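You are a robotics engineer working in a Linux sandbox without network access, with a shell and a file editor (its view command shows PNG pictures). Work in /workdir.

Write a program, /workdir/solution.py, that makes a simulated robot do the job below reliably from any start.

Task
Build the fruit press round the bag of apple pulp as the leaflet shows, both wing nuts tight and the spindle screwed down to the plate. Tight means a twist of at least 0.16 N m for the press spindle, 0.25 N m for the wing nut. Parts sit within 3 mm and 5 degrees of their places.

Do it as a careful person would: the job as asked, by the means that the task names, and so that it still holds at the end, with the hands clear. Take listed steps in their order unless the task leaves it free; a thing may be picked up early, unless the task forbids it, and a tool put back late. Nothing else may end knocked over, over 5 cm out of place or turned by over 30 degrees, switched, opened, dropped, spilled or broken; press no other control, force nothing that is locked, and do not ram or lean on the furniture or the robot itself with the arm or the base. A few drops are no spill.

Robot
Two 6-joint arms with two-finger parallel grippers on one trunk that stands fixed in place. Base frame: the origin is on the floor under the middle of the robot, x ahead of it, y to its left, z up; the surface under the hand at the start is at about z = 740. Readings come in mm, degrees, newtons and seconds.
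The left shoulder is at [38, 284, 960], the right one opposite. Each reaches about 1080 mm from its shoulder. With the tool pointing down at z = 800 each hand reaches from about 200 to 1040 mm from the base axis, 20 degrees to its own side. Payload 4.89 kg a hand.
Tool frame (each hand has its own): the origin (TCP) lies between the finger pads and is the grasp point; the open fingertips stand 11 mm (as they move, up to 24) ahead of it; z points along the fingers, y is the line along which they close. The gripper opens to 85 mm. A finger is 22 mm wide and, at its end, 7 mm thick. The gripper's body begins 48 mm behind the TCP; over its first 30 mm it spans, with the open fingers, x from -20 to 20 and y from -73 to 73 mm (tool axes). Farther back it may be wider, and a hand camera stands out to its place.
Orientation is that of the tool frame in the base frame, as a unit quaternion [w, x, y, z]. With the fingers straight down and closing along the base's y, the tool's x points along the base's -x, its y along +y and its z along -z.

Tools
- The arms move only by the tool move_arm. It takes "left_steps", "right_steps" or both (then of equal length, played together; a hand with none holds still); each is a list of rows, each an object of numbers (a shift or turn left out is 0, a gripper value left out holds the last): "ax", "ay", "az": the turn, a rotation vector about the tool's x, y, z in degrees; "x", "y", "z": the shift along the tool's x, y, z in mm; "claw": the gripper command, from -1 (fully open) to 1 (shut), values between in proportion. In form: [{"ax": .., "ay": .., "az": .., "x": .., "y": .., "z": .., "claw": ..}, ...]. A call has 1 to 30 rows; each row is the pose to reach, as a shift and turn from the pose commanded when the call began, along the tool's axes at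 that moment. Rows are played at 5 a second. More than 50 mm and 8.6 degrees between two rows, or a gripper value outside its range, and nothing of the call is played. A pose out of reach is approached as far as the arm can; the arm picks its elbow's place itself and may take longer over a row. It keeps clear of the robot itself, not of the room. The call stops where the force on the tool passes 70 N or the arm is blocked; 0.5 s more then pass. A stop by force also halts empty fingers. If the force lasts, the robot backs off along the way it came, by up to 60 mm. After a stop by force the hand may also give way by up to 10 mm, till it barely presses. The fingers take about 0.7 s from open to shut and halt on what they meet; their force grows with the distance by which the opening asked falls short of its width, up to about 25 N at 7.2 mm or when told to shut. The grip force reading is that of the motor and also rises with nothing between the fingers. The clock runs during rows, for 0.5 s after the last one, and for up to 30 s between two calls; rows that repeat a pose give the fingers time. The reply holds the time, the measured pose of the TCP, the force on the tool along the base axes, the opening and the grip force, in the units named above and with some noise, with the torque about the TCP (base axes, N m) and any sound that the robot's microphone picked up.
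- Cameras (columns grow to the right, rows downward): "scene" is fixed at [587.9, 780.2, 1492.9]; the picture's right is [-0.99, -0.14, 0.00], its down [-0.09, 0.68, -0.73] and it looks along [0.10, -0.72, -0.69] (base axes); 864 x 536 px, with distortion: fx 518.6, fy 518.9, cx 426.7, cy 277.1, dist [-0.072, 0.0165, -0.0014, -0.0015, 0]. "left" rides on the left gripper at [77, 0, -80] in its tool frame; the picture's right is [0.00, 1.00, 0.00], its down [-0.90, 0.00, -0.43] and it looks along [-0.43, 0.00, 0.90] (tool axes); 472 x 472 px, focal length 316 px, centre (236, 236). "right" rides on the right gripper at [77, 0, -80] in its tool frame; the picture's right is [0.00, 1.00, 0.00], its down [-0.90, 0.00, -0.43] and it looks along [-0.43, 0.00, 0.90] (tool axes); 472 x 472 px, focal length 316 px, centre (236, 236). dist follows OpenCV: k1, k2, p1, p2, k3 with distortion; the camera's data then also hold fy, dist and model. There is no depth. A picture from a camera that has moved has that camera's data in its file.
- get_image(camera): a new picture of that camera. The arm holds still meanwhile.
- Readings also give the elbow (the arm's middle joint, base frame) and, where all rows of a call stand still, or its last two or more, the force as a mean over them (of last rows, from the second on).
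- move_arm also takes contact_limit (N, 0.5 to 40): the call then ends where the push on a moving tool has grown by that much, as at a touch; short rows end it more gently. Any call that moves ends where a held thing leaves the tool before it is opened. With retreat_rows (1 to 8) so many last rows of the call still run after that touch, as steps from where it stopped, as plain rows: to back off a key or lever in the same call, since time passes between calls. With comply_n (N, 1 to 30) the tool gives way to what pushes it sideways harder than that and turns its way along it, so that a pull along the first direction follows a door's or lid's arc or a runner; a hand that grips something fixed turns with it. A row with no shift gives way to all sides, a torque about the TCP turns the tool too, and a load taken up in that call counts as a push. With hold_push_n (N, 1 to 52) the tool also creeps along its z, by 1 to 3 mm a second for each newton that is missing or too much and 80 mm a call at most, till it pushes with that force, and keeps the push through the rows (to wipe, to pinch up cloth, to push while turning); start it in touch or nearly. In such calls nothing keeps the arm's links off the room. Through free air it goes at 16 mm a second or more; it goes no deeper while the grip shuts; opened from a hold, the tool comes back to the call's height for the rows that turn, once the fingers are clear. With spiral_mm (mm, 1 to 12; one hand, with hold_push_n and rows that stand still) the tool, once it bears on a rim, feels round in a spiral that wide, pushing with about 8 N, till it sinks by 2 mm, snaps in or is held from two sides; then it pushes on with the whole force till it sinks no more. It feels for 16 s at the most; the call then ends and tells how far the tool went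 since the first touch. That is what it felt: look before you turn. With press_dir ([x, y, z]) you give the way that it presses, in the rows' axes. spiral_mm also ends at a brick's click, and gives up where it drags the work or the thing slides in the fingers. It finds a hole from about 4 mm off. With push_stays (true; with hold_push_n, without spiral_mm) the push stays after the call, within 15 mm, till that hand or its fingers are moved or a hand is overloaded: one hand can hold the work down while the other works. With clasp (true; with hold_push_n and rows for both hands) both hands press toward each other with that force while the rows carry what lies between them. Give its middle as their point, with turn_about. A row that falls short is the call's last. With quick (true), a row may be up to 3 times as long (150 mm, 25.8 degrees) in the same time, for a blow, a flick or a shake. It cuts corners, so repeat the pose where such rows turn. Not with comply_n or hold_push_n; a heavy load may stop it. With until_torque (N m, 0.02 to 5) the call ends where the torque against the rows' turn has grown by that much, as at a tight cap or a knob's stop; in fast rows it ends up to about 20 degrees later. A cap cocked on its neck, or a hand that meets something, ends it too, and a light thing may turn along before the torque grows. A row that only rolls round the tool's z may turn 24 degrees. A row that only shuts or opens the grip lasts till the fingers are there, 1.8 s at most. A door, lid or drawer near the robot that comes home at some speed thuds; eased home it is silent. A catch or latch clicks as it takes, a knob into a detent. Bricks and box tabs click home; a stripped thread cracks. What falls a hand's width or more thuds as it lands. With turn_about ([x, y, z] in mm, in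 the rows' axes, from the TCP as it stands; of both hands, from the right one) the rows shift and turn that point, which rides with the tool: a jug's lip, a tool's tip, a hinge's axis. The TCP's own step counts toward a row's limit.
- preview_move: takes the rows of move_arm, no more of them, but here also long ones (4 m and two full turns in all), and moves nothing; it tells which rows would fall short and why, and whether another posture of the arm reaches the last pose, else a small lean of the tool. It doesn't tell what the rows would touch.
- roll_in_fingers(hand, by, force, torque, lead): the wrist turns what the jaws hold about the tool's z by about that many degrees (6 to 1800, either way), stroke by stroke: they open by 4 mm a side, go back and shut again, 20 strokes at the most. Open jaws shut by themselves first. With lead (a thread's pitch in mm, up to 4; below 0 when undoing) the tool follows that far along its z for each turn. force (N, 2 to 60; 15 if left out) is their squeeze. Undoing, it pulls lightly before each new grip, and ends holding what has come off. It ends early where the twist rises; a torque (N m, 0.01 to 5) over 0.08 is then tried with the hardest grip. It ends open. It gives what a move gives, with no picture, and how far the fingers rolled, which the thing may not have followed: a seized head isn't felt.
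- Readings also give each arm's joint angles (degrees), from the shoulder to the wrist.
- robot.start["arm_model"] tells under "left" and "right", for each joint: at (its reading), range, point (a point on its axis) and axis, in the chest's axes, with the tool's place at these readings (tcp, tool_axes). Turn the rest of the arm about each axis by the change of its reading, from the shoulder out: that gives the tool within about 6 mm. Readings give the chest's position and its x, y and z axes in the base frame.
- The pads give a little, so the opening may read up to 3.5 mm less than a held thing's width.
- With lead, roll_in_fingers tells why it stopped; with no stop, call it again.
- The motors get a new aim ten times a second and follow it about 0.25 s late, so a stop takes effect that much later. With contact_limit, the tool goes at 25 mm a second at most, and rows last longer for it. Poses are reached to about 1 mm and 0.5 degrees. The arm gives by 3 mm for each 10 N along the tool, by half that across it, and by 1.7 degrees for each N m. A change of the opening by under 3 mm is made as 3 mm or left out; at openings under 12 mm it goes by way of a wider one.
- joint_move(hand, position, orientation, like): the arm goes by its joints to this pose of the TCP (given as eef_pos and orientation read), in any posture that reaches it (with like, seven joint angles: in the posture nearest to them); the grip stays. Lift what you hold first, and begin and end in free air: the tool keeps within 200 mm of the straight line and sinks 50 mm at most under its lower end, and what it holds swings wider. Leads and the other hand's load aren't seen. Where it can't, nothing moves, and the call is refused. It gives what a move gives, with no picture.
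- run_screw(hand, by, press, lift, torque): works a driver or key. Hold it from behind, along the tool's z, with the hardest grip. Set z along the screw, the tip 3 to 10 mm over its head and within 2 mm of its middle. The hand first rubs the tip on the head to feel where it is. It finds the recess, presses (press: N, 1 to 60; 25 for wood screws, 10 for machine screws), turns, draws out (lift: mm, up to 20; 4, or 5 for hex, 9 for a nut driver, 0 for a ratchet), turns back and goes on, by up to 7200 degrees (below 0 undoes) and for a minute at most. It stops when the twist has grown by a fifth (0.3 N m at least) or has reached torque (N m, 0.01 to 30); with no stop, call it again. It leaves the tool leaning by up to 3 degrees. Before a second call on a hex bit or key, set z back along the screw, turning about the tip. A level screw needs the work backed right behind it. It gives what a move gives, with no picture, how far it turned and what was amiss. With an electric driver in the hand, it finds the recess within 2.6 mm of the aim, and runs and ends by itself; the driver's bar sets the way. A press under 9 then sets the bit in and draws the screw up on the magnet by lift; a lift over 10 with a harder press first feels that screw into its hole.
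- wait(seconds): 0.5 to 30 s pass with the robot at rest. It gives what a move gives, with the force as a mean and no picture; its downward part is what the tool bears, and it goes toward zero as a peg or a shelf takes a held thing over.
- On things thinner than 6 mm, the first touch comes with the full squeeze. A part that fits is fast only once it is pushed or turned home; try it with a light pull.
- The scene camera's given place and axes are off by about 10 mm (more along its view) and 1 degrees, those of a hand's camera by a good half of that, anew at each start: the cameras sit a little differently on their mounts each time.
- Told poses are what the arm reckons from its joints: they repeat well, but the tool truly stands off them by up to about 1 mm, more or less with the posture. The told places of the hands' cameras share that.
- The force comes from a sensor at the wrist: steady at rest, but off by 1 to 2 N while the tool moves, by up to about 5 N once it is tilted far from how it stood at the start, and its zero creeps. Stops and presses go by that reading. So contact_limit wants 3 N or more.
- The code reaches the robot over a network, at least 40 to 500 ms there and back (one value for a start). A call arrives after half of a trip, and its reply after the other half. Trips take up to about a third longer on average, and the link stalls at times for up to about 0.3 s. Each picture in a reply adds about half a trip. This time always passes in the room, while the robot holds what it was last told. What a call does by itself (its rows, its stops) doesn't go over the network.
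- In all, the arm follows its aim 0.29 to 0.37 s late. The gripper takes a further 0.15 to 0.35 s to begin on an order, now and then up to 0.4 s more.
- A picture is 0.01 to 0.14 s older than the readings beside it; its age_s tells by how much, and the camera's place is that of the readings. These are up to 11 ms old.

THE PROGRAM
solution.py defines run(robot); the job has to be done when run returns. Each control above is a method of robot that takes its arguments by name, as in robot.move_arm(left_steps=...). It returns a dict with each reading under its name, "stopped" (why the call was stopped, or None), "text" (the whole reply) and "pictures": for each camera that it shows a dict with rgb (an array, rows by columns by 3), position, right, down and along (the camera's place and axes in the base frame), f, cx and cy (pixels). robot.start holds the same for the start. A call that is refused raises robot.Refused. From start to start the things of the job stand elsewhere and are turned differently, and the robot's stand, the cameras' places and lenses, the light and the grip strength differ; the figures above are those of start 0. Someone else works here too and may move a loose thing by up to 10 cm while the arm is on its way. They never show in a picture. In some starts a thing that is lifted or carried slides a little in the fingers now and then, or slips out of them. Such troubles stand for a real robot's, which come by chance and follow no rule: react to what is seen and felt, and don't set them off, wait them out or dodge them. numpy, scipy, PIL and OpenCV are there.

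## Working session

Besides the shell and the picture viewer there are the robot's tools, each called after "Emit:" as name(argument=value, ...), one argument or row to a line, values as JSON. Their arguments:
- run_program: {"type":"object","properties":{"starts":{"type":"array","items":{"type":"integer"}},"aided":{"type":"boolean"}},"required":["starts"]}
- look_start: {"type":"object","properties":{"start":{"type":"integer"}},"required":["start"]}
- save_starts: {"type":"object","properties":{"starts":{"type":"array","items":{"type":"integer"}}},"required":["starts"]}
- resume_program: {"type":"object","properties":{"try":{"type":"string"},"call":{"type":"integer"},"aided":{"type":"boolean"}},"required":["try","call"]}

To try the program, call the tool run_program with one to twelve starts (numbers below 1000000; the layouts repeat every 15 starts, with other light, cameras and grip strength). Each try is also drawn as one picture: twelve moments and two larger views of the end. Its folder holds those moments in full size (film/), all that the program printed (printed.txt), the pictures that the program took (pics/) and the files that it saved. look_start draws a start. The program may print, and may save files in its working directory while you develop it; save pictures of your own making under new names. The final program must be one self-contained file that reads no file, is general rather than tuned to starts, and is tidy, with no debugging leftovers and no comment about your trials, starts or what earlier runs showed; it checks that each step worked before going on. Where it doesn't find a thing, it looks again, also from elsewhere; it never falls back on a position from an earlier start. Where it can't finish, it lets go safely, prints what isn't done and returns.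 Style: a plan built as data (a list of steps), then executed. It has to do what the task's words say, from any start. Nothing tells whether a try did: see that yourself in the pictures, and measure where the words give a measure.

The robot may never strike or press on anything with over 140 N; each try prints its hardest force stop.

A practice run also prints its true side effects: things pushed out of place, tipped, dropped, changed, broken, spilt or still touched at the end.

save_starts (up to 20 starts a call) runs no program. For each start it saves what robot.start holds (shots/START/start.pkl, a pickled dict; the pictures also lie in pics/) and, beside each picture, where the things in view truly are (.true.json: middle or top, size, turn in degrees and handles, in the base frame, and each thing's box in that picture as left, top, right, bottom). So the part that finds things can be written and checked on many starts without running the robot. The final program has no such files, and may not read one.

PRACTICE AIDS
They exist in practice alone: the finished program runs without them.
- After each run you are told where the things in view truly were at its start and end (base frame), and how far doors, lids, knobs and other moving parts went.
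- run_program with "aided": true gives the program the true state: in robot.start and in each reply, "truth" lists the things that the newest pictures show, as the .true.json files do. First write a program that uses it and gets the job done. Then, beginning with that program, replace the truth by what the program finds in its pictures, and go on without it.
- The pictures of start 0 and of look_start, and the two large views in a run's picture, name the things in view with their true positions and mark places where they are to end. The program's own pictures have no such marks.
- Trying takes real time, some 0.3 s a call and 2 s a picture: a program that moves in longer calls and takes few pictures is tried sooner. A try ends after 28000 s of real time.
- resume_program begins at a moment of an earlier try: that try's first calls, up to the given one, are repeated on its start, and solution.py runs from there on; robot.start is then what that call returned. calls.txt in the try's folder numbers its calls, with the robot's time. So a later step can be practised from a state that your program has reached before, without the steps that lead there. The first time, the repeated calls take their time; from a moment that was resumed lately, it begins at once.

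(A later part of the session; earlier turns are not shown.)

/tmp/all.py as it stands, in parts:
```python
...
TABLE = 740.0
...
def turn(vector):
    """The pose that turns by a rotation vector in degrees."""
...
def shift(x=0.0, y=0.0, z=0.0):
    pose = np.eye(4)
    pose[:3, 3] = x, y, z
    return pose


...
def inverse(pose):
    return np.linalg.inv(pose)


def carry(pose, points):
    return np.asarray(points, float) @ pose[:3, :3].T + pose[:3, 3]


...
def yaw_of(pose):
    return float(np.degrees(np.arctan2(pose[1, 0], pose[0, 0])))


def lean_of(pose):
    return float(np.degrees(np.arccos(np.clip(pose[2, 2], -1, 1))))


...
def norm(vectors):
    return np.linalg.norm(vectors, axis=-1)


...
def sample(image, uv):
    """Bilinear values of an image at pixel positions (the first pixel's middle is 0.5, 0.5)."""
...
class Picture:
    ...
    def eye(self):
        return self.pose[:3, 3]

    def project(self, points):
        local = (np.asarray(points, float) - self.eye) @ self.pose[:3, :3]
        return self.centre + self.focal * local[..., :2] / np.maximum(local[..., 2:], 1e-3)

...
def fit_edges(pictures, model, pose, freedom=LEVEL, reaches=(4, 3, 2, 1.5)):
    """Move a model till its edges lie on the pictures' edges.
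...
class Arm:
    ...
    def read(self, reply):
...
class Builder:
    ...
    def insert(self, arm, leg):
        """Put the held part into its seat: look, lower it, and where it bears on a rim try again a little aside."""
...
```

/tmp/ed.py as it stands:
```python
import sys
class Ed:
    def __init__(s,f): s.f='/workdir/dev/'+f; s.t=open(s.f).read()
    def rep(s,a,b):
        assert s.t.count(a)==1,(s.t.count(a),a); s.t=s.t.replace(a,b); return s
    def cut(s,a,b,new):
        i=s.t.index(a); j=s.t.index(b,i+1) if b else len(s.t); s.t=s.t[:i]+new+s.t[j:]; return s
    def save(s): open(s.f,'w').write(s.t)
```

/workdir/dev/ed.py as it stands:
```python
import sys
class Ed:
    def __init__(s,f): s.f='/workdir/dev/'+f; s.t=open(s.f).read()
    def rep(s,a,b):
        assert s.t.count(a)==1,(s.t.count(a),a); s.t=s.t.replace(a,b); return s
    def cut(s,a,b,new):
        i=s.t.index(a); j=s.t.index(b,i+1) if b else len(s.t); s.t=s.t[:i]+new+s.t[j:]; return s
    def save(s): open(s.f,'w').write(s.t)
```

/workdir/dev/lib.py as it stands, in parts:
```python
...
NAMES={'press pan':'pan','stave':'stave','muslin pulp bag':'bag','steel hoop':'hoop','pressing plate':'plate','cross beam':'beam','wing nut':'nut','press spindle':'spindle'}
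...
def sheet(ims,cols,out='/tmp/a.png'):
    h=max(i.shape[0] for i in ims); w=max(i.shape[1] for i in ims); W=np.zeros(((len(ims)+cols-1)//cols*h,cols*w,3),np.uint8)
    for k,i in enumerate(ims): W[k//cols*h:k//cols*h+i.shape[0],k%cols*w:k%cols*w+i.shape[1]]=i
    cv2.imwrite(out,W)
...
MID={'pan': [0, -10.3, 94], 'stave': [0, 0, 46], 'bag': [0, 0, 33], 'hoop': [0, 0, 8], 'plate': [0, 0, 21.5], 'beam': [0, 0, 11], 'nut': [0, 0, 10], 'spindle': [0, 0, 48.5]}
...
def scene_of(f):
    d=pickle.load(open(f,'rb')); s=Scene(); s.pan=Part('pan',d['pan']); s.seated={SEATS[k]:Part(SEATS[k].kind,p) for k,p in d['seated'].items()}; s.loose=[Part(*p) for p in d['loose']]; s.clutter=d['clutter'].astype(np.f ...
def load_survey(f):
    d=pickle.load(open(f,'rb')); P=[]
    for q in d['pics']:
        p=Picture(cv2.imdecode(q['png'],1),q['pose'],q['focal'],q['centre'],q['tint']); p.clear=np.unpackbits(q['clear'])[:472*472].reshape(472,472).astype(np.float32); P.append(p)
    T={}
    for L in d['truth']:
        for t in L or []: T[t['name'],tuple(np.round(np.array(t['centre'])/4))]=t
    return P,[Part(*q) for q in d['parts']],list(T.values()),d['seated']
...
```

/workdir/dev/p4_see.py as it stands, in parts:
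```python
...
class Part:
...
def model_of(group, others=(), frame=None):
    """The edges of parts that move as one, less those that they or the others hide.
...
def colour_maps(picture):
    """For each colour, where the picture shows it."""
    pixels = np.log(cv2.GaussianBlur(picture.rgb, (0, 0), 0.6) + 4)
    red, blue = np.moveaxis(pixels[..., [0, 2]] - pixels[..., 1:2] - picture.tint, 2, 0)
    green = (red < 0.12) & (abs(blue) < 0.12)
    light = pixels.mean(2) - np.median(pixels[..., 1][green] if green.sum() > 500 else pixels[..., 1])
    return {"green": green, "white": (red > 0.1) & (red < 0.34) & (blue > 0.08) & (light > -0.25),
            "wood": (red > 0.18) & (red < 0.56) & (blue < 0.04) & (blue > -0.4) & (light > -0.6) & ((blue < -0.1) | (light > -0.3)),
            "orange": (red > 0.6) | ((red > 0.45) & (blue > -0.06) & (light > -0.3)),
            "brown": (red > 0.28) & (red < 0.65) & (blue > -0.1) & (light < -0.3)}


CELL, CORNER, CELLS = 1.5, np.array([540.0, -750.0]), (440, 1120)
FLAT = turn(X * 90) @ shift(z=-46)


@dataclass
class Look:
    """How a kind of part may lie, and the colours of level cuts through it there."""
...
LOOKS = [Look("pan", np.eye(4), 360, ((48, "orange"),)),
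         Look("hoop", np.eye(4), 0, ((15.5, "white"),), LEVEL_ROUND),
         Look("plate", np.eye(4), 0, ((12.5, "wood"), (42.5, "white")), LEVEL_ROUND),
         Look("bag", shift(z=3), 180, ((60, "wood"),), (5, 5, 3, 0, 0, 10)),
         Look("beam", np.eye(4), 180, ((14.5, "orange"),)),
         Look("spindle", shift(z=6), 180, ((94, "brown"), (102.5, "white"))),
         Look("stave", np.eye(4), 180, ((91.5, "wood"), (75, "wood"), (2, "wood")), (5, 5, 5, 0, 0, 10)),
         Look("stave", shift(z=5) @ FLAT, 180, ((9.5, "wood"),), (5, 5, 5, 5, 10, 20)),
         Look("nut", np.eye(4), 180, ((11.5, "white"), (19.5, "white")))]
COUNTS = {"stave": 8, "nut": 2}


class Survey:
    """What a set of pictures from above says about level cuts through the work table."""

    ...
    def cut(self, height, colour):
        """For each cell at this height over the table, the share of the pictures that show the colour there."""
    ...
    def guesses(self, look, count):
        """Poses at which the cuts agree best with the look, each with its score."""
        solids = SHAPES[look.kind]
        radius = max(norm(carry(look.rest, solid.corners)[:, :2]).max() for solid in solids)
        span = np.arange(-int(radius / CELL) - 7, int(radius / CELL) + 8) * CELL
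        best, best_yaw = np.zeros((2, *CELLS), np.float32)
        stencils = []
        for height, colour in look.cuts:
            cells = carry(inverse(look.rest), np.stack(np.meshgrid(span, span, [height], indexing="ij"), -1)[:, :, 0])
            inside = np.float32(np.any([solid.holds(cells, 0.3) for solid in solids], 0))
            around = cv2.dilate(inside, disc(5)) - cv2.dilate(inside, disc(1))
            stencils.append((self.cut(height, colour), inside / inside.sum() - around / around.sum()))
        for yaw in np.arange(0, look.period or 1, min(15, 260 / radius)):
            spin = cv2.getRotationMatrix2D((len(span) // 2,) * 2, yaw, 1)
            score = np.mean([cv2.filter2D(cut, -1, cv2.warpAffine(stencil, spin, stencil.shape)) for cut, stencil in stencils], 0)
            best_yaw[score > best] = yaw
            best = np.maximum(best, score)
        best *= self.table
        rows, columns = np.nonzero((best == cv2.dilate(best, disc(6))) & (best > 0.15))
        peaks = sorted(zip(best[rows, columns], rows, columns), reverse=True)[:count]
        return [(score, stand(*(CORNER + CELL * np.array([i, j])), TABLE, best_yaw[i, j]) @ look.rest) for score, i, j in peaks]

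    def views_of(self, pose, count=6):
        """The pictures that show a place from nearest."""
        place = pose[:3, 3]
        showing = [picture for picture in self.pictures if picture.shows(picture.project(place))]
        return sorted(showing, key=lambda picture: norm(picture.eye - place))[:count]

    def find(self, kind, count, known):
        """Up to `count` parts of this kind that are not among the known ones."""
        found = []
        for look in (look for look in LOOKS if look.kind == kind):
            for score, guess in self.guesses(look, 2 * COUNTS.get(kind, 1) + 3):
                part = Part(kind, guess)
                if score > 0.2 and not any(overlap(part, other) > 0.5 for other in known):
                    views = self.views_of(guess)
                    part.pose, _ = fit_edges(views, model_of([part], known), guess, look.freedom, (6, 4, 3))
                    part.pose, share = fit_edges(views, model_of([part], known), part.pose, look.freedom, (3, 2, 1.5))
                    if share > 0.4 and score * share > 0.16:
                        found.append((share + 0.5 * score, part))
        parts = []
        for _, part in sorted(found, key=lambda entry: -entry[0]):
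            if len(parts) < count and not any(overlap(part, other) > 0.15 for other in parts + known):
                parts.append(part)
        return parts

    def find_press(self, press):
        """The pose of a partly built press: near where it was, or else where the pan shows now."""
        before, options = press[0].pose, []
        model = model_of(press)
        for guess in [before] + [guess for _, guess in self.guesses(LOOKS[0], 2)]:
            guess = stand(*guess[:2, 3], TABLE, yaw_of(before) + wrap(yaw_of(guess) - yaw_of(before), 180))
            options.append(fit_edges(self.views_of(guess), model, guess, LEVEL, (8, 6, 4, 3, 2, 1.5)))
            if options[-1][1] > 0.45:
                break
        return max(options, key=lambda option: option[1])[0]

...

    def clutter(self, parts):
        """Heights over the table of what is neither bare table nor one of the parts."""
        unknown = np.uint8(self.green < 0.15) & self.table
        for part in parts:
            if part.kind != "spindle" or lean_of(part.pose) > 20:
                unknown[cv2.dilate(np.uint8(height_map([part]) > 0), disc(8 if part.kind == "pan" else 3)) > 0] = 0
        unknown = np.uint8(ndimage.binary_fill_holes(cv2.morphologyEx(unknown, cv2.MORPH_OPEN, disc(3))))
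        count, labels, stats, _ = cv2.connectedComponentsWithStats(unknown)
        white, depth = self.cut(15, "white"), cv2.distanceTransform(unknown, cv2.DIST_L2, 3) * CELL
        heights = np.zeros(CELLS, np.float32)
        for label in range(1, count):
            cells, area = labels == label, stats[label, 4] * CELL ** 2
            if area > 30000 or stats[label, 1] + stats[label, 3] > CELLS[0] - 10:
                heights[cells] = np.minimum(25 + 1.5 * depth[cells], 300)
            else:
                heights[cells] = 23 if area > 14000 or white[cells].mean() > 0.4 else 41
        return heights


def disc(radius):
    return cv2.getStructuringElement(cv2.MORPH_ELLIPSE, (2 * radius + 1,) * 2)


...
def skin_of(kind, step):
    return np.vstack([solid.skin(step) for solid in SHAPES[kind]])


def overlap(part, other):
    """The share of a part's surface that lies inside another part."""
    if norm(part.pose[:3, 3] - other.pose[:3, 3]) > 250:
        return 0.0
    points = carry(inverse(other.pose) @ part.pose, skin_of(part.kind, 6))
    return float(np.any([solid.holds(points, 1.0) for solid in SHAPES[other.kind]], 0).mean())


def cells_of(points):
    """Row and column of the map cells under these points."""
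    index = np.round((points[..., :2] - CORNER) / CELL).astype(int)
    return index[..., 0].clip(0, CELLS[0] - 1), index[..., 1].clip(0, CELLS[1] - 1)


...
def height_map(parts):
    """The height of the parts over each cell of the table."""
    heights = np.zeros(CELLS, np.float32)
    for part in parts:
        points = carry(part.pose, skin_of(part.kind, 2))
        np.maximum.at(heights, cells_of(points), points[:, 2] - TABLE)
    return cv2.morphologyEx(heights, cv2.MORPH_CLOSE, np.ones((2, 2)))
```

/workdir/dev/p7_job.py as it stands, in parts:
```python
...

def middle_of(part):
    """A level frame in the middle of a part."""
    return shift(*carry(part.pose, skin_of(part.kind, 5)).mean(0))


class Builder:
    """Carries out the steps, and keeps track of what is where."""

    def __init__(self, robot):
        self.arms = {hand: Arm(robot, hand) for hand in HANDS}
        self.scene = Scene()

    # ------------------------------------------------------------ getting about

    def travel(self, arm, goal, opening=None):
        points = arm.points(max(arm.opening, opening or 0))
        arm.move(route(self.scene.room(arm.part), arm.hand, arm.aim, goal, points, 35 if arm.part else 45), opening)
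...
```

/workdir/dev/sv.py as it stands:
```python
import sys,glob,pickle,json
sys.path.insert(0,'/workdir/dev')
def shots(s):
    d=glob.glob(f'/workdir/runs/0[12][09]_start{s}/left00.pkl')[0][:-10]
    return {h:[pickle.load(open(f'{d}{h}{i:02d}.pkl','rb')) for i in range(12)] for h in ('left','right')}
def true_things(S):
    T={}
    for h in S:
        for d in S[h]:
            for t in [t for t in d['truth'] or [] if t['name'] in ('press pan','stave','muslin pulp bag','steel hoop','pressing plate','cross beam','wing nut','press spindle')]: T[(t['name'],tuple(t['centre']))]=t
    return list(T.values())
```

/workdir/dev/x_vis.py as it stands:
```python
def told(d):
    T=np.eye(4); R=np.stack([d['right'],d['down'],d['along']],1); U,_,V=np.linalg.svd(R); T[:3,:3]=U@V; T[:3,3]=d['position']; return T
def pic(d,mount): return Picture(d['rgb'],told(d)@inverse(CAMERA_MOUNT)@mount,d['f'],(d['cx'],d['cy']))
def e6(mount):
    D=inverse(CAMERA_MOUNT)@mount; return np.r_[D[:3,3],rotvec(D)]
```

View /tmp/a.png

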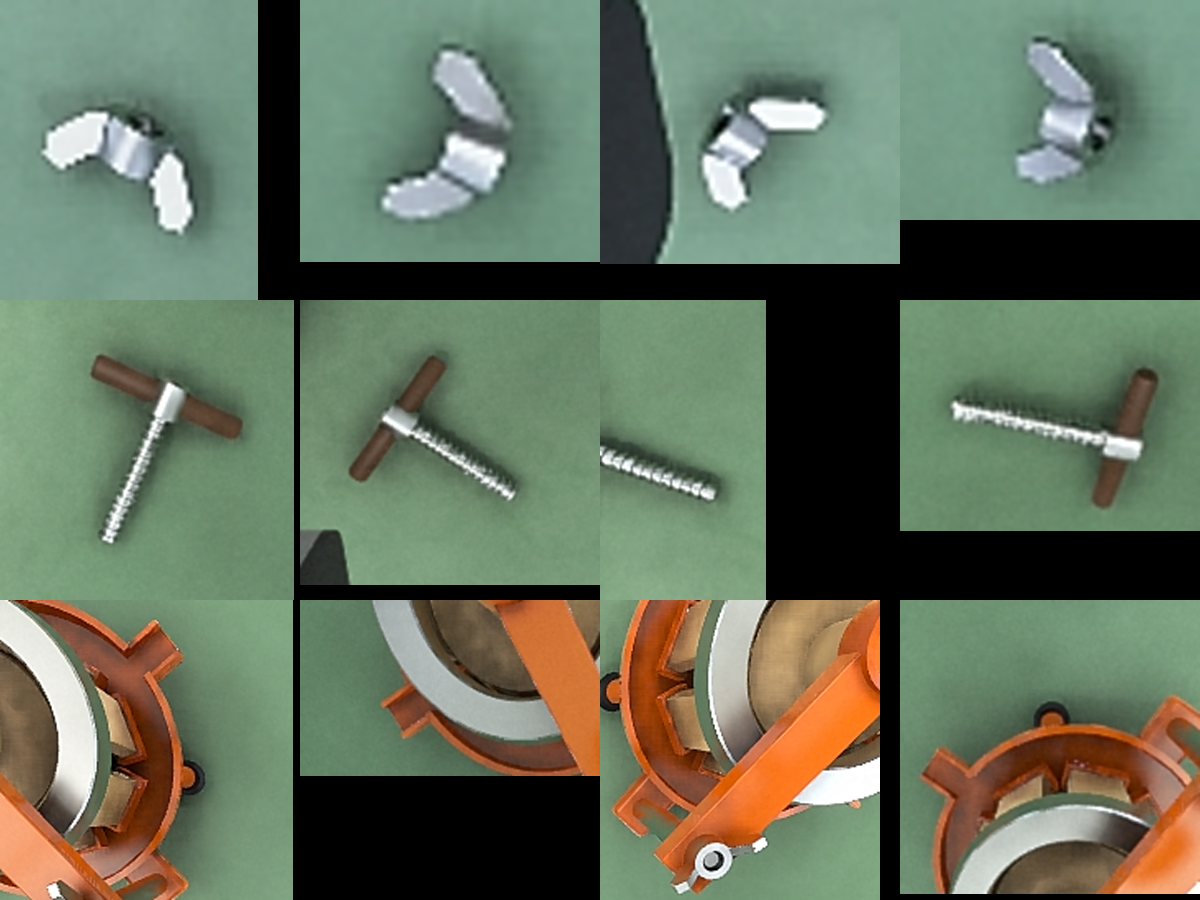

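```bash
cd /workdir/dev; cp -r /workdir/dev /tmp/dev_backup_2115; cat > /tmp/e1.py <<'E'
from ed import Ed
e=Ed('p4_see.py')
e.rep('''FLAT = turn(X * 90) @ shift(z=-46)

''','''
def lying(height, middle, tilt=90.0, roll=0.0):
    """The pose of a part on its side: the point of its axis at `middle` lies this high over the origin."""
    return shift(z=height) @ turn(X * tilt) @ turn(Z * roll) @ shift(z=-middle)

''')
e.rep("(440, 1120)\n\ndef lying","(440, 1120)\n\n\ndef lying")
e.rep('''         Look("stave", shift(z=5) @ FLAT, 180, ((9.5, "wood"),), (5, 5, 5, 5, 10, 20)),
         Look("nut", np.eye(4), 180, ((11.5, "white"), (19.5, "white")))]''',
'''         Look("nut", np.eye(4), 180, ((11.5, "white"), (19.5, "white"))),
         Look("stave", lying(5, 46), 180, ((9.5, "wood"),), (5, 5, 5, 5, 20, 10)),
         Look("stave", lying(15, 46, roll=90), 180, ((29, "wood"), (15, "wood")), (5, 5, 3, 2, 0, 10)),
         Look("nut", lying(7.5, 10, 98), 360, ((7.5, "white"),), (5, 5, 1, 2, 10, 20)),
         Look("spindle", lying(8, 48.5, 87), 360, ((9, "not green"),), (5, 5, 2, 1, 3, 10)),
         Look("bag", lying(28.5, 33), 360, ((40, "wood"),), (5, 5, 3, 3, 3, 10))]''')
e.rep('''return {"green": green, "white"''','''return {"green": green, "not green": ~green, "white"''')
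e.rep('''"""Poses at which the cuts agree best with the look, each with its score."""''','''"""Frames on the table at which the cuts agree best with the look, each with its score."""''')
e.rep("TABLE, best_yaw[i, j]) @ look.rest) for score","TABLE, best_yaw[i, j])) for score")
e.cut('''    def find(self, kind, count, known):''','''    def find_press''','''    def fitted(self, part, frame, freedom, known):
        """Move a part onto its edges in the pictures; tells the share of them that was found."""
        views = self.views_of(frame)
        for reaches in ((6, 4, 3), (3, 2, 1.5)):
            pose, share = fit_edges(views, model_of([part], known, frame), frame, freedom, reaches)
            part.pose, frame = pose @ inverse(frame) @ part.pose, pose
        return share

    def find(self, kind, count, known):
        """Up to `count` parts of this kind that are not among the known ones."""
        found = []
        for look in (look for look in LOOKS if look.kind == kind):
            for score, frame in self.guesses(look, 2 * COUNTS.get(kind, 1) + 3):
                part = Part(kind, frame @ look.rest)
                if score > 0.2 and not any(overlap(part, other) > 0.5 for other in known):
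                    share = self.fitted(part, frame, look.freedom, known)
                    if share > 0.4 and score * share > 0.16:
                        found.append((share + 0.5 * score, part))
        parts = []
        for _, part in sorted(found, key=lambda entry: -entry[0]):
            if len(parts) < count and not any(overlap(part, other) > 0.15 for other in parts + known):
                parts.append(part)
        return parts

''')
e.save()
e=Ed('p3_parts.py'); e.save()
E
python /tmp/e1.py; cat t_find.py; cat > /tmp/v2.py <<'E'
import sys; sys.path.insert(0,'/workdir/dev')
exec(open('/workdir/dev/lib.py').read()); cv2.setNumThreads(1)
for f,kind in (('024_start13/looks/143','nut'),('024_start21/looks/121','spindle'),('024_start16/looks/258','spindle'),('024_start23/looks/299','spindle'),('024_start27/looks/367','spindle'),('023_start17/looks/107','stave')):
    P,parts,T,n=load_survey(f'/workdir/runs/{f}_survey.pkl'); S=Survey(P); known=parts[:n+1]
    print(f,[(t['centre'],t['tilt'],t['yaw']) for t in T if NAMES.get(t['name'])==kind and t['centre'][2]<800])
    for look in LOOKS:
        if look.kind!=kind: continue
        for score,frame in S.guesses(look,4):
            part=Part(kind,frame@look.rest); sh=S.fitted(part,frame,look.freedom,known)
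            print('   ',round(lean_of(look.rest)),f'score {score:.2f} share {sh:.2f}',carry(part.pose,MID[kind]),f'tilt {lean_of(part.pose):.0f} yaw {yaw_of(part.pose):.0f} xz {part.pose[2,0]:.2f}')
E
OMP_NUM_THREADS=1 python /tmp/v2.py
```

```text
import sys; sys.path.insert(0,'/workdir/dev')
from lib import *
cv2.setNumThreads(1)
idx=None
if os.environ.get('SUB'): idx=eval(os.environ['SUB'])
for s in map(int,sys.argv[1:]):
    P,TT=survey_pics(s,idx); t=time.time(); V=Survey(P); known=[]; o=[]; E=[]
    for kind in ('pan','hoop','plate','bag','beam','spindle','stave','nut'):
        f=V.find(kind,COUNTS.get(kind,1),known); known+=f
        if len(f)<COUNTS.get(kind,1): o.append(f'MISSING {kind}')
        for p in f:
            T=min((T for k,T in TT if k==kind),key=lambda T:norm(mid(kind,T)-mid(kind,p.pose))); d=mid(kind,p.pose)-mid(kind,T)
            a=0 if kind in('hoop','plate') else wrap(yaw_of(p.pose)-yaw_of(T),360 if kind=='pan' else 180)
            E.append((kind+('L' if lean_of(T)>45 else ''),np.r_[d,a]))
            if norm(d)>2.5 or abs(a)>3: o.append(f'{kind}{d}{a:.1f}')
            if lean_of(T)>45: o.append(f'lying up={p.pose[2,:3]}')
    pickle.dump(([(p.kind,p.pose) for p in known],V.clutter(known),V.table,E),open(f'/tmp/found{s}.pkl','wb'))
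    print(s,f'{time.time()-t:.0f}s',*o,flush=True)
024_start13/looks/143 [([751.0, -457.0, 748.0], 98, 161.0)]
    0 score 0.51 share 0.29 [1201.64 -182.28  750.  ] tilt 0 yaw 6 xz 0.00
    0 score 0.43 share 0.22 [1187.04 -133.98  750.  ] tilt 0 yaw 142 xz 0.00
    0 score 0.39 share 0.28 [1155.64  566.19  750.  ] tilt 0 yaw 51 xz 0.00
    0 score 0.38 share 0.26 [1180.59 -148.2   750.  ] tilt 0 yaw 14 xz 0.00
    98 score 0.66 share 0.71 [ 751.91 -456.05  748.87] tilt 99 yaw -20 xz 0.01
    98 score 0.46 share 0.14 [1196.08  143.18  748.44] tilt 98 yaw -82 xz -0.05
    98 score 0.45 share 0.29 [1196.94 -193.3   749.49] tilt 95 yaw 92 xz 0.17
    98 score 0.45 share 0.27 [1152.63   96.41  748.7 ] tilt 97 yaw 40 xz -0.18
024_start21/looks/121 [([858.0, -465.0, 748.0], 87, -11.0)]
    0 score 0.34 share 0.38 [1148.84 -241.12  794.5 ] tilt 0 yaw 97 xz 0.00
    0 score 0.32 share 0.47 [1161.52  -46.97  794.5 ] tilt 0 yaw 129 xz 0.00
    0 score 0.32 share 0.31 [1136.92 -110.49  794.5 ] tilt 0 yaw 54 xz 0.00
    0 score 0.31 share 0.33 [1031.16  -56.55  794.5 ] tilt 0 yaw 45 xz 0.00
    87 score 0.81 share 0.71 [ 857.68 -465.76  748.26] tilt 87 yaw 169 xz 0.10
    87 score 0.42 share 0.62 [ 873.54 -388.56  750.37] tilt 90 yaw -11 xz -0.10
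    87 score 0.38 share 0.32 [ 902.27 -434.77  745.81] tilt 86 yaw -99 xz -0.09
    87 score 0.38 share 0.34 [ 826.91 -423.05  744.57] tilt 88 yaw 79 xz 0.07
024_start16/looks/258 [([979.0, -215.0, 748.0], 87, 151.0)]
    0 score 0.27 share 0.40 [1092.19   38.91  794.5 ] tilt 0 yaw 92 xz 0.00
    0 score 0.25 share 0.27 [1156.91 -179.58  794.5 ] tilt 0 yaw 73 xz 0.00
    0 score 0.25 share 0.19 [1099.48  162.16  794.5 ] tilt 0 yaw 106 xz 0.00
    0 score 0.25 share 0.40 [1092.33   24.42  794.5 ] tilt 0 yaw 91 xz 0.00
    87 score 0.83 share 0.66 [ 977.32 -215.13  747.4 ] tilt 87 yaw 150 xz 0.10
    87 score 0.46 share 0.63 [1016.36 -146.65  749.86] tilt 90 yaw -30 xz -0.10
    87 score 0.39 share 0.37 [ 960.62 -159.62  750.5 ] tilt 88 yaw 57 xz -0.01
    87 score 0.36 share 0.31 [1033.13 -201.49  745.41] tilt 87 yaw -121 xz -0.12
024_start23/looks/299 [([828.0, -430.0, 748.0], 87, -15.0)]
    0 score 0.24 share 0.07 [ 784.21 -733.31  794.5 ] tilt 0 yaw 29 xz 0.00
    0 score 0.23 share 0.30 [1094.01   72.83  794.5 ] tilt 0 yaw 44 xz 0.00
    0 score 0.23 share 0.15 [605.62 587.32 794.5 ] tilt 0 yaw 123 xz 0.00
    0 score 0.22 share 0.08 [ 608.42 -640.29  794.5 ] tilt 0 yaw 49 xz 0.00
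    87 score 0.86 share 0.66 [ 827.91 -428.55  747.81] tilt 87 yaw -15 xz -0.09
    87 score 0.51 share 0.62 [ 807.65 -504.73  748.78] tilt 89 yaw 165 xz 0.09
    87 score 0.40 share 0.25 [ 855.65 -476.6   747.49] tilt 85 yaw -105 xz 0.14
    87 score 0.39 share 0.32 [ 777.36 -455.62  751.37] tilt 87 yaw 75 xz -0.14
024_start27/looks/367 [([939.0, -180.0, 748.0], 87, 32.0)]
    0 score 0.28 share 0.04 [725.99 788.8  794.5 ] tilt 0 yaw 42 xz 0.00
    0 score 0.25 share 0.40 [1106.5   269.55  794.5 ] tilt 0 yaw 55 xz 0.00
    0 score 0.24 share 0.17 [608.82 638.77 794.5 ] tilt 0 yaw 48 xz 0.00
    0 score 0.24 share 0.46 [1105.12  251.1   794.5 ] tilt 0 yaw 86 xz 0.00
    87 score 0.55 share 0.67 [ 939.79 -179.62  748.41] tilt 87 yaw -148 xz 0.08
    87 score 0.34 share 0.30 [ 913.16 -210.47  740.61] tilt 88 yaw -64 xz 0.01
    87 score 0.33 share 0.30 [774.35 374.76 744.38] tilt 88 yaw -2 xz -0.01
    87 score 0.33 share 0.34 [728.08 523.74 747.76] tilt 92 yaw -89 xz 0.04
023_start17/looks/107 [([795.0, 325.0, 755.0], 90, 0.0), ([883.0, 457.0, 745.0], 90, -116.0)]
    0 score 0.29 share 0.62 [745.82 129.83 785.5 ] tilt 0 yaw 143 xz 0.00
    0 score 0.29 share 0.10 [1083.87  802.32  778.11] tilt 0 yaw 23 xz 0.00
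    0 score 0.22 share 0.40 [1175.73   15.04  781.85] tilt 0 yaw 98 xz 0.00
    0 score 0.21 share 0.46 [816.68 213.08 784.43] tilt 0 yaw 135 xz 0.00
    90 score 0.83 share 0.83 [884.51 457.33 745.28] tilt 90 yaw 64 xz 0.01
    90 score 0.42 share 0.22 [949.32 -58.33 747.55] tilt 101 yaw 79 xz -0.09
    90 score 0.42 share 0.24 [ 936.49 -106.83  749.65] tilt 93 yaw 58 xz -0.00
    90 score 0.42 share 0.21 [921.7  -80.04 745.25] tilt 86 yaw 170 xz -0.00
    90 score 0.56 share 0.95 [796.2  325.94 754.73] tilt 90 yaw -180 xz 1.00
    90 score 0.32 share 0.37 [881.08 448.81 761.66] tilt 95 yaw -27 xz 1.00
    90 score 0.25 share 0.15 [944.88 -57.69 757.84] tilt 88 yaw 152 xz 1.00
    90 score 0.25 share 0.23 [ 931.72 -104.8   753.2 ] tilt 92 yaw -6 xz 1.00
```

```bash
cd /workdir/dev; cat > /tmp/e2.py <<'E'
from ed import Ed
e=Ed('p4_see.py')
e.rep('''    def clutter(self, parts):''','''    def mark_strays(self, kind, known):
        """Add the colour "stray": a colour of this kind where no known part accounts for it; where one may hide it, it counts in part."""
        names = next([name for _, name in look.cuts] for look in LOOKS if look.kind == kind)
        for picture, colours in zip(self.pictures, self.colours):
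            hidden, explained = silhouette(picture, known), silhouette(picture, [part for part in known if set(names) & COLOURS[part.kind]])
            stray = np.any([colours[name] for name in names], 0) & ~explained
            colours["stray"] = np.float32(np.maximum(stray, 0.35 * (hidden & ~colours["green"])))

    def search(self, kind, known):
        """A part that lies anyhow, found by fitting its shape into the stray colour and then to the edges; or None."""
        self.mark_strays(kind, known)
        heights = np.arange(6, 200, 12)
        cuts = np.array([cv2.GaussianBlur(self.cut(height, "stray"), (0, 0), 2.5) for height in heights])
        best = cuts.max(0) * self.table * (CORNER[0] + CELL * np.arange(CELLS[0]) < FARTHEST)[:, None]
        rows, columns = np.nonzero((best == cv2.dilate(best, disc(20))) & (best > 0.55))
        found = []
        for _, i, j in sorted(zip(best[rows, columns], rows, columns), reverse=True)[:14]:
            seed = np.r_[CORNER + CELL * np.array([i, j]), TABLE + heights[cuts[:, i, j].argmax()]]
            for part in self.shapes_at(kind, seed):
                share = self.fitted(part, middle_of(part), (5, 5, 5, 10, 10, 10), known)
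                if carry(part.pose, skin_of(kind, 5))[:, 2].min() > TABLE - 2.5 and not any(overlap(part, other) > 0.15 for other in known):
                    found.append((share, part))
        share, part = max(found, key=lambda entry: entry[0], default=(0, None))
        return part if share > 0.55 else None

    def shapes_at(self, kind, seed, count=1500):
        """The few poses near a point in which the part is most covered by the stray colour, bred from random ones."""
        random = np.random.default_rng(0)
        skin = skin_of(kind, 4)
        middle, size = skin.mean(0), norm(skin - skin.mean(0)).max()
        points = random.choice(skin, 70) - middle
        views = [(picture, cv2.GaussianBlur(self.colours[self.pictures.index(picture)]["stray"], (0, 0), 1.2)) for picture in self.views_of(shift(*seed))]
        turns = Rotation.random(count, random_state=0)
        places = seed - turns.apply(0.8 * random.choice(points, count)) + random.normal(0, [2, 2, 8], (count, 3))
        for spread in np.geomspace(8, 0.7, 9):
            clouds = places[:, None] + points @ turns.as_matrix().transpose(0, 2, 1)
            scores = np.mean([sample(stray, picture.project(clouds)).mean(1) for picture, stray in views], 0)
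            order = np.argsort(0.02 * np.maximum(TABLE - clouds[..., 2].min(1), 0) - scores)[:count // 12]
            parents = np.tile(order, 12)
            jitter = random.normal(0, spread, (2, len(parents), 3)) * (np.arange(len(parents)) >= len(order))[:, None]
            places, turns = places[parents] + 0.6 * jitter[0], Rotation.from_rotvec(jitter[1] / size) * turns[parents]
        poses = [shift(*places[k]) @ turn(turns[k].as_rotvec(degrees=True)) @ shift(*-middle) for k in range(0, 40, 13)]
        return [Part(kind, pose) for pose in poses]

    def clutter(self, parts):''')
e.rep('''COUNTS = {"stave": 8, "nut": 2}
''','''COUNTS = {"stave": 8, "nut": 2}
COLOURS = {"pan": {"orange"}, "beam": {"orange"}, "hoop": {"white"}, "nut": {"white"}, "bag": {"wood"}, "stave": {"wood"},
           "plate": {"wood", "white"}, "spindle": {"brown", "white"}}
FARTHEST = 1120.0
''')
e.rep('''        names = next([name for _, name in look.cuts] for look in LOOKS if look.kind == kind)
''','')
e.rep("if set(names) & COLOURS[part.kind]","if COLOURS[kind] & COLOURS[part.kind]").rep("for name in names]","for name in COLOURS[kind]]")
e.rep('''def overlap(part, other):''','''def middle_of(part):
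    """A level frame in the middle of a part."""
    return shift(*carry(part.pose, skin_of(part.kind, 5)).mean(0))


def silhouette(picture, parts):
    """The pixels that the parts cover."""
    covered = np.zeros(picture.grey.shape, np.uint8)
    for part in parts:
        uv = picture.project(carry(part.pose, skin_of(part.kind, 2))).astype(int)
        uv = uv[((uv >= 0) & (uv < covered.shape[::-1])).all(1)]
        covered[uv[:, 1], uv[:, 0]] = 1
    return cv2.dilate(covered, disc(3)) > 0


def overlap(part, other):''')
e.save()
e=Ed('p7_job.py')
e.rep('''def middle_of(part):
    """A level frame in the middle of a part."""
    return shift(*carry(part.pose, skin_of(part.kind, 5)).mean(0))


''','').save()
E
python /tmp/e2.py; cat > /tmp/v3.py <<'E'
import sys; sys.path.insert(0,'/workdir/dev')
exec(open('/workdir/dev/lib.py').read()); cv2.setNumThreads(1)
for f,kind,at in (('024_start13/looks/143','nut',(751,-457)),('024_start21/looks/121','spindle',(858,-465)),('024_start27/looks/367','spindle',(939,-180)),('023_start17/looks/107','stave',(795,325)),('023_start17/looks/107','stave',(883,457)),('024_start19/looks/229','nut',(850,76))):
    P,parts,T,n=load_survey(f'/workdir/runs/{f}_survey.pkl'); S=Survey(P); known=[p for p in parts if p.kind!=kind or norm(middle_of(p)[:2,3]-at)>30 and p.pose[0,3]<1050]
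    t=time.time(); o=S.fitted
    def fitted(part,frame,fr,kn):
        a=carry(part.pose,MID[kind]); sh=o(part,frame,fr,kn)
        if sh>0.4 or norm(a[:2]-at)<25: print('     ',a,f'share {sh:.2f}',carry(part.pose,MID[kind]),f'tilt {lean_of(part.pose):.0f} xz {part.pose[2,0]:.2f}')
        return sh
    S.fitted=fitted
    part=S.search(kind,known)
    print(f,kind,at,f'{time.time()-t:.0f}s',part and (carry(part.pose,MID[kind]),f'tilt {lean_of(part.pose):.0f} yaw {yaw_of(part.pose):.0f} xz {part.pose[2,0]:.2f}'))
E
OMP_NUM_THREADS=1 python /tmp/v3.py
```

```text
024_start13/looks/143 nut (751, -457) 12s None
024_start21/looks/121 spindle (858, -465) 15s None
024_start27/looks/367 spindle (939, -180) 10s None
      [798.98 326.99 761.79] share 0.74 [796.19 329.19 754.95] tilt 90 xz -0.97
      [797.99 326.87 763.45] share 0.73 [796.22 329.36 755.06] tilt 90 xz -0.97
      [799.52 326.77 762.14] share 0.71 [796.21 328.86 754.84] tilt 90 xz -0.98
      [797.55 326.69 762.75] share 0.75 [796.22 329.39 755.03] tilt 90 xz -0.97
      [799.64 326.97 760.26] share 0.71 [796.23 328.9  754.86] tilt 90 xz -0.98
      [799.02 326.62 762.29] share 0.71 [796.22 328.87 754.85] tilt 90 xz -0.98
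      [799.02 326.8  760.54] share 0.74 [796.22 329.39 755.06] tilt 90 xz -0.97
      [799.94 326.32 762.05] share 0.71 [796.21 328.9  754.86] tilt 90 xz -0.98
      [625.58 834.54 844.88] share 0.68 [625.5  841.67 836.23] tilt 31 xz 0.16
      [624.83 834.91 845.94] share 0.67 [625.6  841.85 835.93] tilt 31 xz 0.16
      [624.58 834.53 844.12] share 0.67 [625.28 840.63 838.12] tilt 31 xz 0.16
      [624.14 834.69 843.86] share 0.68 [625.8  843.03 833.78] tilt 31 xz 0.16
      [ 600.63 -525.37  922.5 ] share 0.57 [ 601.9  -526.88  931.35] tilt 23 xz -0.38
      [ 600.1  -525.77  925.67] share 0.68 [ 594.36 -519.35  932.7 ] tilt 10 xz -0.18
      [ 601.01 -526.93  924.95] share 0.72 [ 598.13 -521.63  921.13] tilt 12 xz -0.20
      [ 600.77 -524.11  925.18] share 0.44 [ 600.26 -523.18  930.39] tilt 17 xz -0.29
      [1111.57   13.85  809.76] share 0.43 [1113.78   15.38  807.52] tilt 39 xz -0.61
      [1108.82   13.97  812.35] share 0.48 [1107.79   15.59  813.34] tilt 36 xz -0.57
      [1109.14   14.16  812.51] share 0.42 [1113.19   14.45  811.41] tilt 37 xz -0.60
      [1111.1    14.16  809.03] share 0.44 [1110.67   16.12  811.99] tilt 35 xz -0.58
023_start17/looks/107 stave (795, 325) 8s (array([796.22, 329.39, 755.03]), 'tilt 90 yaw 89 xz -0.97')
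      [884.09 456.5  753.85] share 0.61 [884.68 457.7  749.19] tilt 90 xz -0.37
      [883.57 456.79 753.43] share 0.61 [884.68 457.7  749.18] tilt 90 xz -0.37
      [884.85 456.5  753.96] share 0.61 [884.67 457.69 749.2 ] tilt 90 xz -0.37
      [884.37 456.93 754.14] share 0.61 [884.67 457.69 749.21] tilt 90 xz -0.37
      [884.28 456.21 752.87] share 0.61 [884.67 457.69 749.21] tilt 90 xz -0.37
      [883.95 455.86 753.72] share 0.61 [884.67 457.69 749.21] tilt 90 xz -0.37
      [883.93 455.68 754.07] share 0.61 [884.67 457.69 749.2 ] tilt 90 xz -0.37
      [883.46 456.6  753.94] share 0.61 [884.67 457.69 749.21] tilt 90 xz -0.37
      [798.98 326.99 761.79] share 0.74 [796.19 329.19 754.95] tilt 90 xz -0.97
      [797.99 326.87 763.45] share 0.73 [796.22 329.36 755.06] tilt 90 xz -0.97
      [799.52 326.77 762.14] share 0.71 [796.21 328.86 754.84] tilt 90 xz -0.98
      [797.55 326.69 762.75] share 0.75 [796.22 329.39 755.03] tilt 90 xz -0.97
      [799.64 326.97 760.26] share 0.71 [796.23 328.9  754.86] tilt 90 xz -0.98
      [799.02 326.62 762.29] share 0.71 [796.22 328.87 754.85] tilt 90 xz -0.98
      [799.02 326.8  760.54] share 0.74 [796.22 329.39 755.06] tilt 90 xz -0.97
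      [799.94 326.32 762.05] share 0.71 [796.21 328.9  754.86] tilt 90 xz -0.98
      [625.58 834.54 844.88] share 0.68 [625.5  841.67 836.23] tilt 31 xz 0.16
      [624.83 834.91 845.94] share 0.67 [625.6  841.85 835.93] tilt 31 xz 0.16
      [624.58 834.53 844.12] share 0.67 [625.28 840.63 838.12] tilt 31 xz 0.16
      [624.14 834.69 843.86] share 0.68 [625.8  843.03 833.78] tilt 31 xz 0.16
      [ 600.63 -525.37  922.5 ] share 0.57 [ 601.9  -526.88  931.35] tilt 23 xz -0.38
      [ 600.1  -525.77  925.67] share 0.68 [ 594.36 -519.35  932.7 ] tilt 10 xz -0.18
      [ 601.01 -526.93  924.95] share 0.72 [ 598.13 -521.63  921.13] tilt 12 xz -0.20
      [ 600.77 -524.11  925.18] share 0.44 [ 600.26 -523.18  930.39] tilt 17 xz -0.29
      [1111.57   13.85  809.76] share 0.43 [1113.78   15.38  807.52] tilt 39 xz -0.61
      [1108.82   13.97  812.35] share 0.48 [1107.79   15.59  813.34] tilt 36 xz -0.57
      [1109.14   14.16  812.51] share 0.42 [1113.19   14.45  811.41] tilt 37 xz -0.60
      [1111.1    14.16  809.03] share 0.44 [1110.67   16.12  811.99] tilt 35 xz -0.58
023_start17/looks/107 stave (883, 457) 11s (array([796.22, 329.39, 755.03]), 'tilt 90 yaw 89 xz -0.97')
      [1119.55  229.27  871.01] share 0.43 [1119.23  225.25  870.56] tilt 90 xz 0.71
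      [1125.    220.56  854.95] share 0.44 [1127.85  216.89  849.08] tilt 122 xz 0.83
      [1119.93  222.91  846.26] share 0.41 [1119.    220.03  844.2 ] tilt 94 xz -0.94
      [1118.93  217.02  857.97] share 0.46 [1118.59  216.15  859.22] tilt 93 xz 0.97
      [1110.62  109.02  885.12] share 0.58 [1111.52  111.46  887.2 ] tilt 38 xz -0.62
      [1119.71  122.87  874.04] share 0.46 [1118.26  122.59  873.51] tilt 114 xz 0.91
024_start19/looks/229 nut (850, 76) 7s (array([1111.52,  111.46,  887.2 ]), 'tilt 38 yaw 20 xz -0.62')
```

```bash
cd /workdir/dev; cat > /tmp/e3.py <<'E'
from ed import Ed
e=Ed('p4_see.py')
e.cut('''    def search(self, kind, known):''','''    def clutter(self, parts):''','''    def search(self, kind, known, fixtures):
        """A part that rests anyhow on the table, the known parts or the fixtures; or None.

        Its shape is fitted into the stray colour first, and then to the edges.
        """
        self.mark_strays(kind, known)
        low = height_map(known)
        high = np.maximum(low, fixtures)
        ceiling, best, level = cv2.dilate(high, np.ones((41, 41))) + 30, *np.zeros((2, *CELLS), np.float32)
        for height in range(6, 210, 12):
            cut = cv2.GaussianBlur(self.cut(height, "stray"), (0, 0), 2) * ((low < height) & (height < ceiling)) - 0.2 * (fixtures > 0)
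            level[cut > best + 0.02] = height
            best = np.maximum(best, cut)
        best *= self.table * (CORNER[0] + CELL * np.arange(CELLS[0]) < FARTHEST)[:, None]
        found = []
        for _ in range(10):
            i, j = np.unravel_index(best.argmax(), CELLS)
            if best[i, j] < 0.5:
                break
            cv2.circle(best, (int(j), int(i)), 30, 0, -1)
            pose = self.shape_at(kind, np.r_[CORNER + CELL * np.array([i, j]), TABLE + level[i, j]], low, high)
            for roll in (0, 25, -25, 50, -50, 90):
                part = Part(kind, pose @ turn(Z * roll))
                share = self.fitted(part, middle_of(part), (5, 5, 5, 10, 10, 10), known)
                if carry(part.pose, skin_of(kind, 5))[:, 2].min() > TABLE - 2.5 and not any(overlap(part, other) > 0.15 for other in known):
                    found.append((share, part))
                if share < 0.25:
                    break
        share, part = max(found, key=lambda entry: entry[0], default=(0, None))
        return part if share > 0.55 else None

    def shape_at(self, kind, seed, low, high, count=2400):
        """The pose near a point in which a part, borne at a height between two maps, is most covered by the stray colour."""
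        random = np.random.default_rng(0)
        middle = skin_of(kind, 4).mean(0)
        points = random.choice(skin_of(kind, 4), 90) - middle
        views = [(picture, cv2.GaussianBlur(self.colours[self.pictures.index(picture)]["stray"], (0, 0), 1.2)) for picture in self.views_of(shift(*seed))]
        turns = Rotation.random(count, random_state=0)
        places = seed - turns.apply(0.8 * random.choice(points, count))
        for spread in np.geomspace(8, 0.7, 9):
            clouds = places[:, None] + points @ turns.as_matrix().transpose(0, 2, 1)
            rise = np.clip(0, *[(TABLE + heights[cells_of(clouds)] - clouds[..., 2]).max(1) + slack for heights, slack in ((low, -2), (high, 0))])
            scores = np.mean([sample(stray, picture.project(clouds + rise[:, None, None] * Z)).mean(1) for picture, stray in views], 0)
            parents = np.tile(np.argsort(-scores)[:count // 12], 12)
            jitter = random.normal(0, spread, (2, count, 3)) * (np.arange(count) >= count // 12)[:, None]
            places = (places + rise[:, None] * Z)[parents] + 0.6 * jitter[0]
            turns = Rotation.from_rotvec(jitter[1] / norm(points).max()) * turns[parents]
        return shift(*places[0]) @ turn(turns[0].as_rotvec(degrees=True)) @ shift(*-middle)

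''')
e.save()
E
python /tmp/e3.py; cat > /tmp/v3.py <<'E'
import sys; sys.path.insert(0,'/workdir/dev')
exec(open('/workdir/dev/lib.py').read()); cv2.setNumThreads(1)
for f,kind,at in (('024_start13/looks/143','nut',(751,-457)),('024_start21/looks/121','spindle',(858,-465)),('024_start27/looks/367','spindle',(939,-180)),('023_start17/looks/107','stave',(795,325)),('023_start17/looks/107','stave',(883,457)),('024_start19/looks/229','nut',(850,76))):
    P,parts,T,n=load_survey(f'/workdir/runs/{f}_survey.pkl'); S=Survey(P); known=[p for p in parts if p.kind!=kind or norm(middle_of(p)[:2,3]-at)>30 and p.pose[0,3]<1050]
    if at==(883,457): known+=S.find('stave',1,parts)
    fix=scene_of(sorted(glob.glob('/workdir/runs/'+f.split('/')[0]+'/state/*'))[1])[0].clutter
    t=time.time(); o=S.fitted; L=[]
    def fitted(part,frame,fr,kn):
        a=carry(part.pose,MID[kind]); sh=o(part,frame,fr,kn)
        L.append((sh,f'     {a} share {sh:.2f} {carry(part.pose,MID[kind])} tilt {lean_of(part.pose):.0f} xz {part.pose[2,0]:.2f}'))
        return sh
    S.fitted=fitted
    part=S.search(kind,known,fix)
    print(f,kind,at,f'{time.time()-t:.0f}s',part and (carry(part.pose,MID[kind]),f'tilt {lean_of(part.pose):.0f} yaw {yaw_of(part.pose):.0f} xz {part.pose[2,0]:.2f}'))
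    for l in sorted(L)[::-1][:7:2]: print(l[1])
E
OMP_NUM_THREADS=1 python /tmp/v3.py
```

```text
024_start13/looks/143 nut (751, -457) 15s None
     [1094.99  142.21  783.58] share 0.45 [1101.95  142.98  778.15] tilt 61 xz 0.85
     [1094.99  142.21  783.58] share 0.43 [1103.66  143.53  777.44] tilt 51 xz 0.75
     [1117.38  231.34  776.33] share 0.37 [1111.81  238.21  783.58] tilt 118 xz 0.84
     [1043.95 -147.3   762.01] share 0.34 [1044.05 -149.19  755.56] tilt 58 xz -0.82
024_start21/looks/121 spindle (858, -465) 14s None
     [1064.31 -146.36  789.2 ] share 0.35 [1054.61 -145.2   790.22] tilt 164 xz 0.17
     [1064.31 -146.36  789.2 ] share 0.31 [1055.08 -147.47  790.72] tilt 161 xz 0.24
     [1091.26  109.55  781.76] share 0.30 [1083.65  101.81  785.71] tilt 21 xz -0.35
     [1081.72 -253.31  791.89] share 0.30 [1077.39 -248.11  787.4 ] tilt 32 xz 0.53
024_start27/looks/367 spindle (939, -180) 14s None
     [1056.94  286.43  788.21] share 0.42 [1041.05  281.5   784.78] tilt 147 xz 0.26
     [1056.94  286.43  788.21] share 0.35 [1054.6   288.62  787.7 ] tilt 160 xz 0.32
     [1050.33  151.71  777.8 ] share 0.34 [1044.06  154.37  781.58] tilt 145 xz 0.29
     [1061.52  164.26  758.12] share 0.28 [1051.68  164.24  757.96] tilt 66 xz 0.78
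023_start17/looks/107 stave (795, 325) 12s (array([796.2 , 325.93, 754.73]), 'tilt 90 yaw -27 xz -1.00')
     [796.23 327.32 761.43] share 0.95 [796.2  325.93 754.73] tilt 90 xz -1.00
     [796.23 327.32 761.43] share 0.74 [796.22 329.29 755.03] tilt 90 xz -0.97
     [1127.41   14.83  797.98] share 0.56 [1134.88   14.79  792.65] tilt 38 xz -0.16
     [796.23 327.32 761.43] share 0.51 [796.07 331.23 755.9 ] tilt 91 xz -0.53
023_start17/looks/107 stave (883, 457) 11s (array([884.51, 457.33, 745.29]), 'tilt 90 yaw -116 xz -0.01')
     [884.44 456.4  749.86] share 0.83 [884.51 457.33 745.29] tilt 90 xz 0.01
     [884.44 456.4  749.86] share 0.83 [884.51 457.33 745.29] tilt 90 xz -0.01
     [883.49 457.12 754.09] share 0.83 [884.51 457.33 745.28] tilt 90 xz 0.01
     [883.49 457.12 754.09] share 0.61 [884.68 457.69 749.21] tilt 90 xz -0.37
024_start19/looks/229 nut (850, 76) 12s None
     [1095.69   69.9   782.92] share 0.40 [1102.29   66.22  775.01] tilt 74 xz -0.96
     [1073.48  215.75  787.2 ] share 0.34 [1074.67  213.05  787.67] tilt 141 xz 0.61
     [1094.61   90.57  770.11] share 0.32 [1089.17   77.    760.78] tilt 49 xz 0.70
     [1115.88  -63.93  769.04] share 0.29 [1120.49  -74.18  749.2 ] tilt 132 xz -0.75
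```

```bash
cd /workdir/dev; cat > /tmp/v4.py <<'E'
import sys; sys.path.insert(0,'/workdir/dev')
exec(open('/workdir/dev/lib.py').read()); cv2.setNumThreads(1)
f='024_start13/looks/143'
P,parts,T,n=load_survey(f'/workdir/runs/{f}_survey.pkl'); S=Survey(P); S.mark_strays('nut',parts)
fix=scene_of(sorted(glob.glob('/workdir/runs/'+f.split('/')[0]+'/state/*'))[1])[0].clutter
g=lambda a:cv2.cvtColor(np.uint8(np.clip(a,0,1)*255),cv2.COLOR_GRAY2BGR)
a=g(S.cut(6,'stray')); a[...,2]=np.maximum(a[...,2],(fix>0)*120); a[...,0]=np.maximum(a[...,0],(1-S.table)*120)
sheet([a,np.hstack([np.uint8(P[k].rgb[...,::-1]) for k in (9,14)])],1)
E
OMP_NUM_THREADS=1 python /tmp/v4.py
```

```text
(no output)
```

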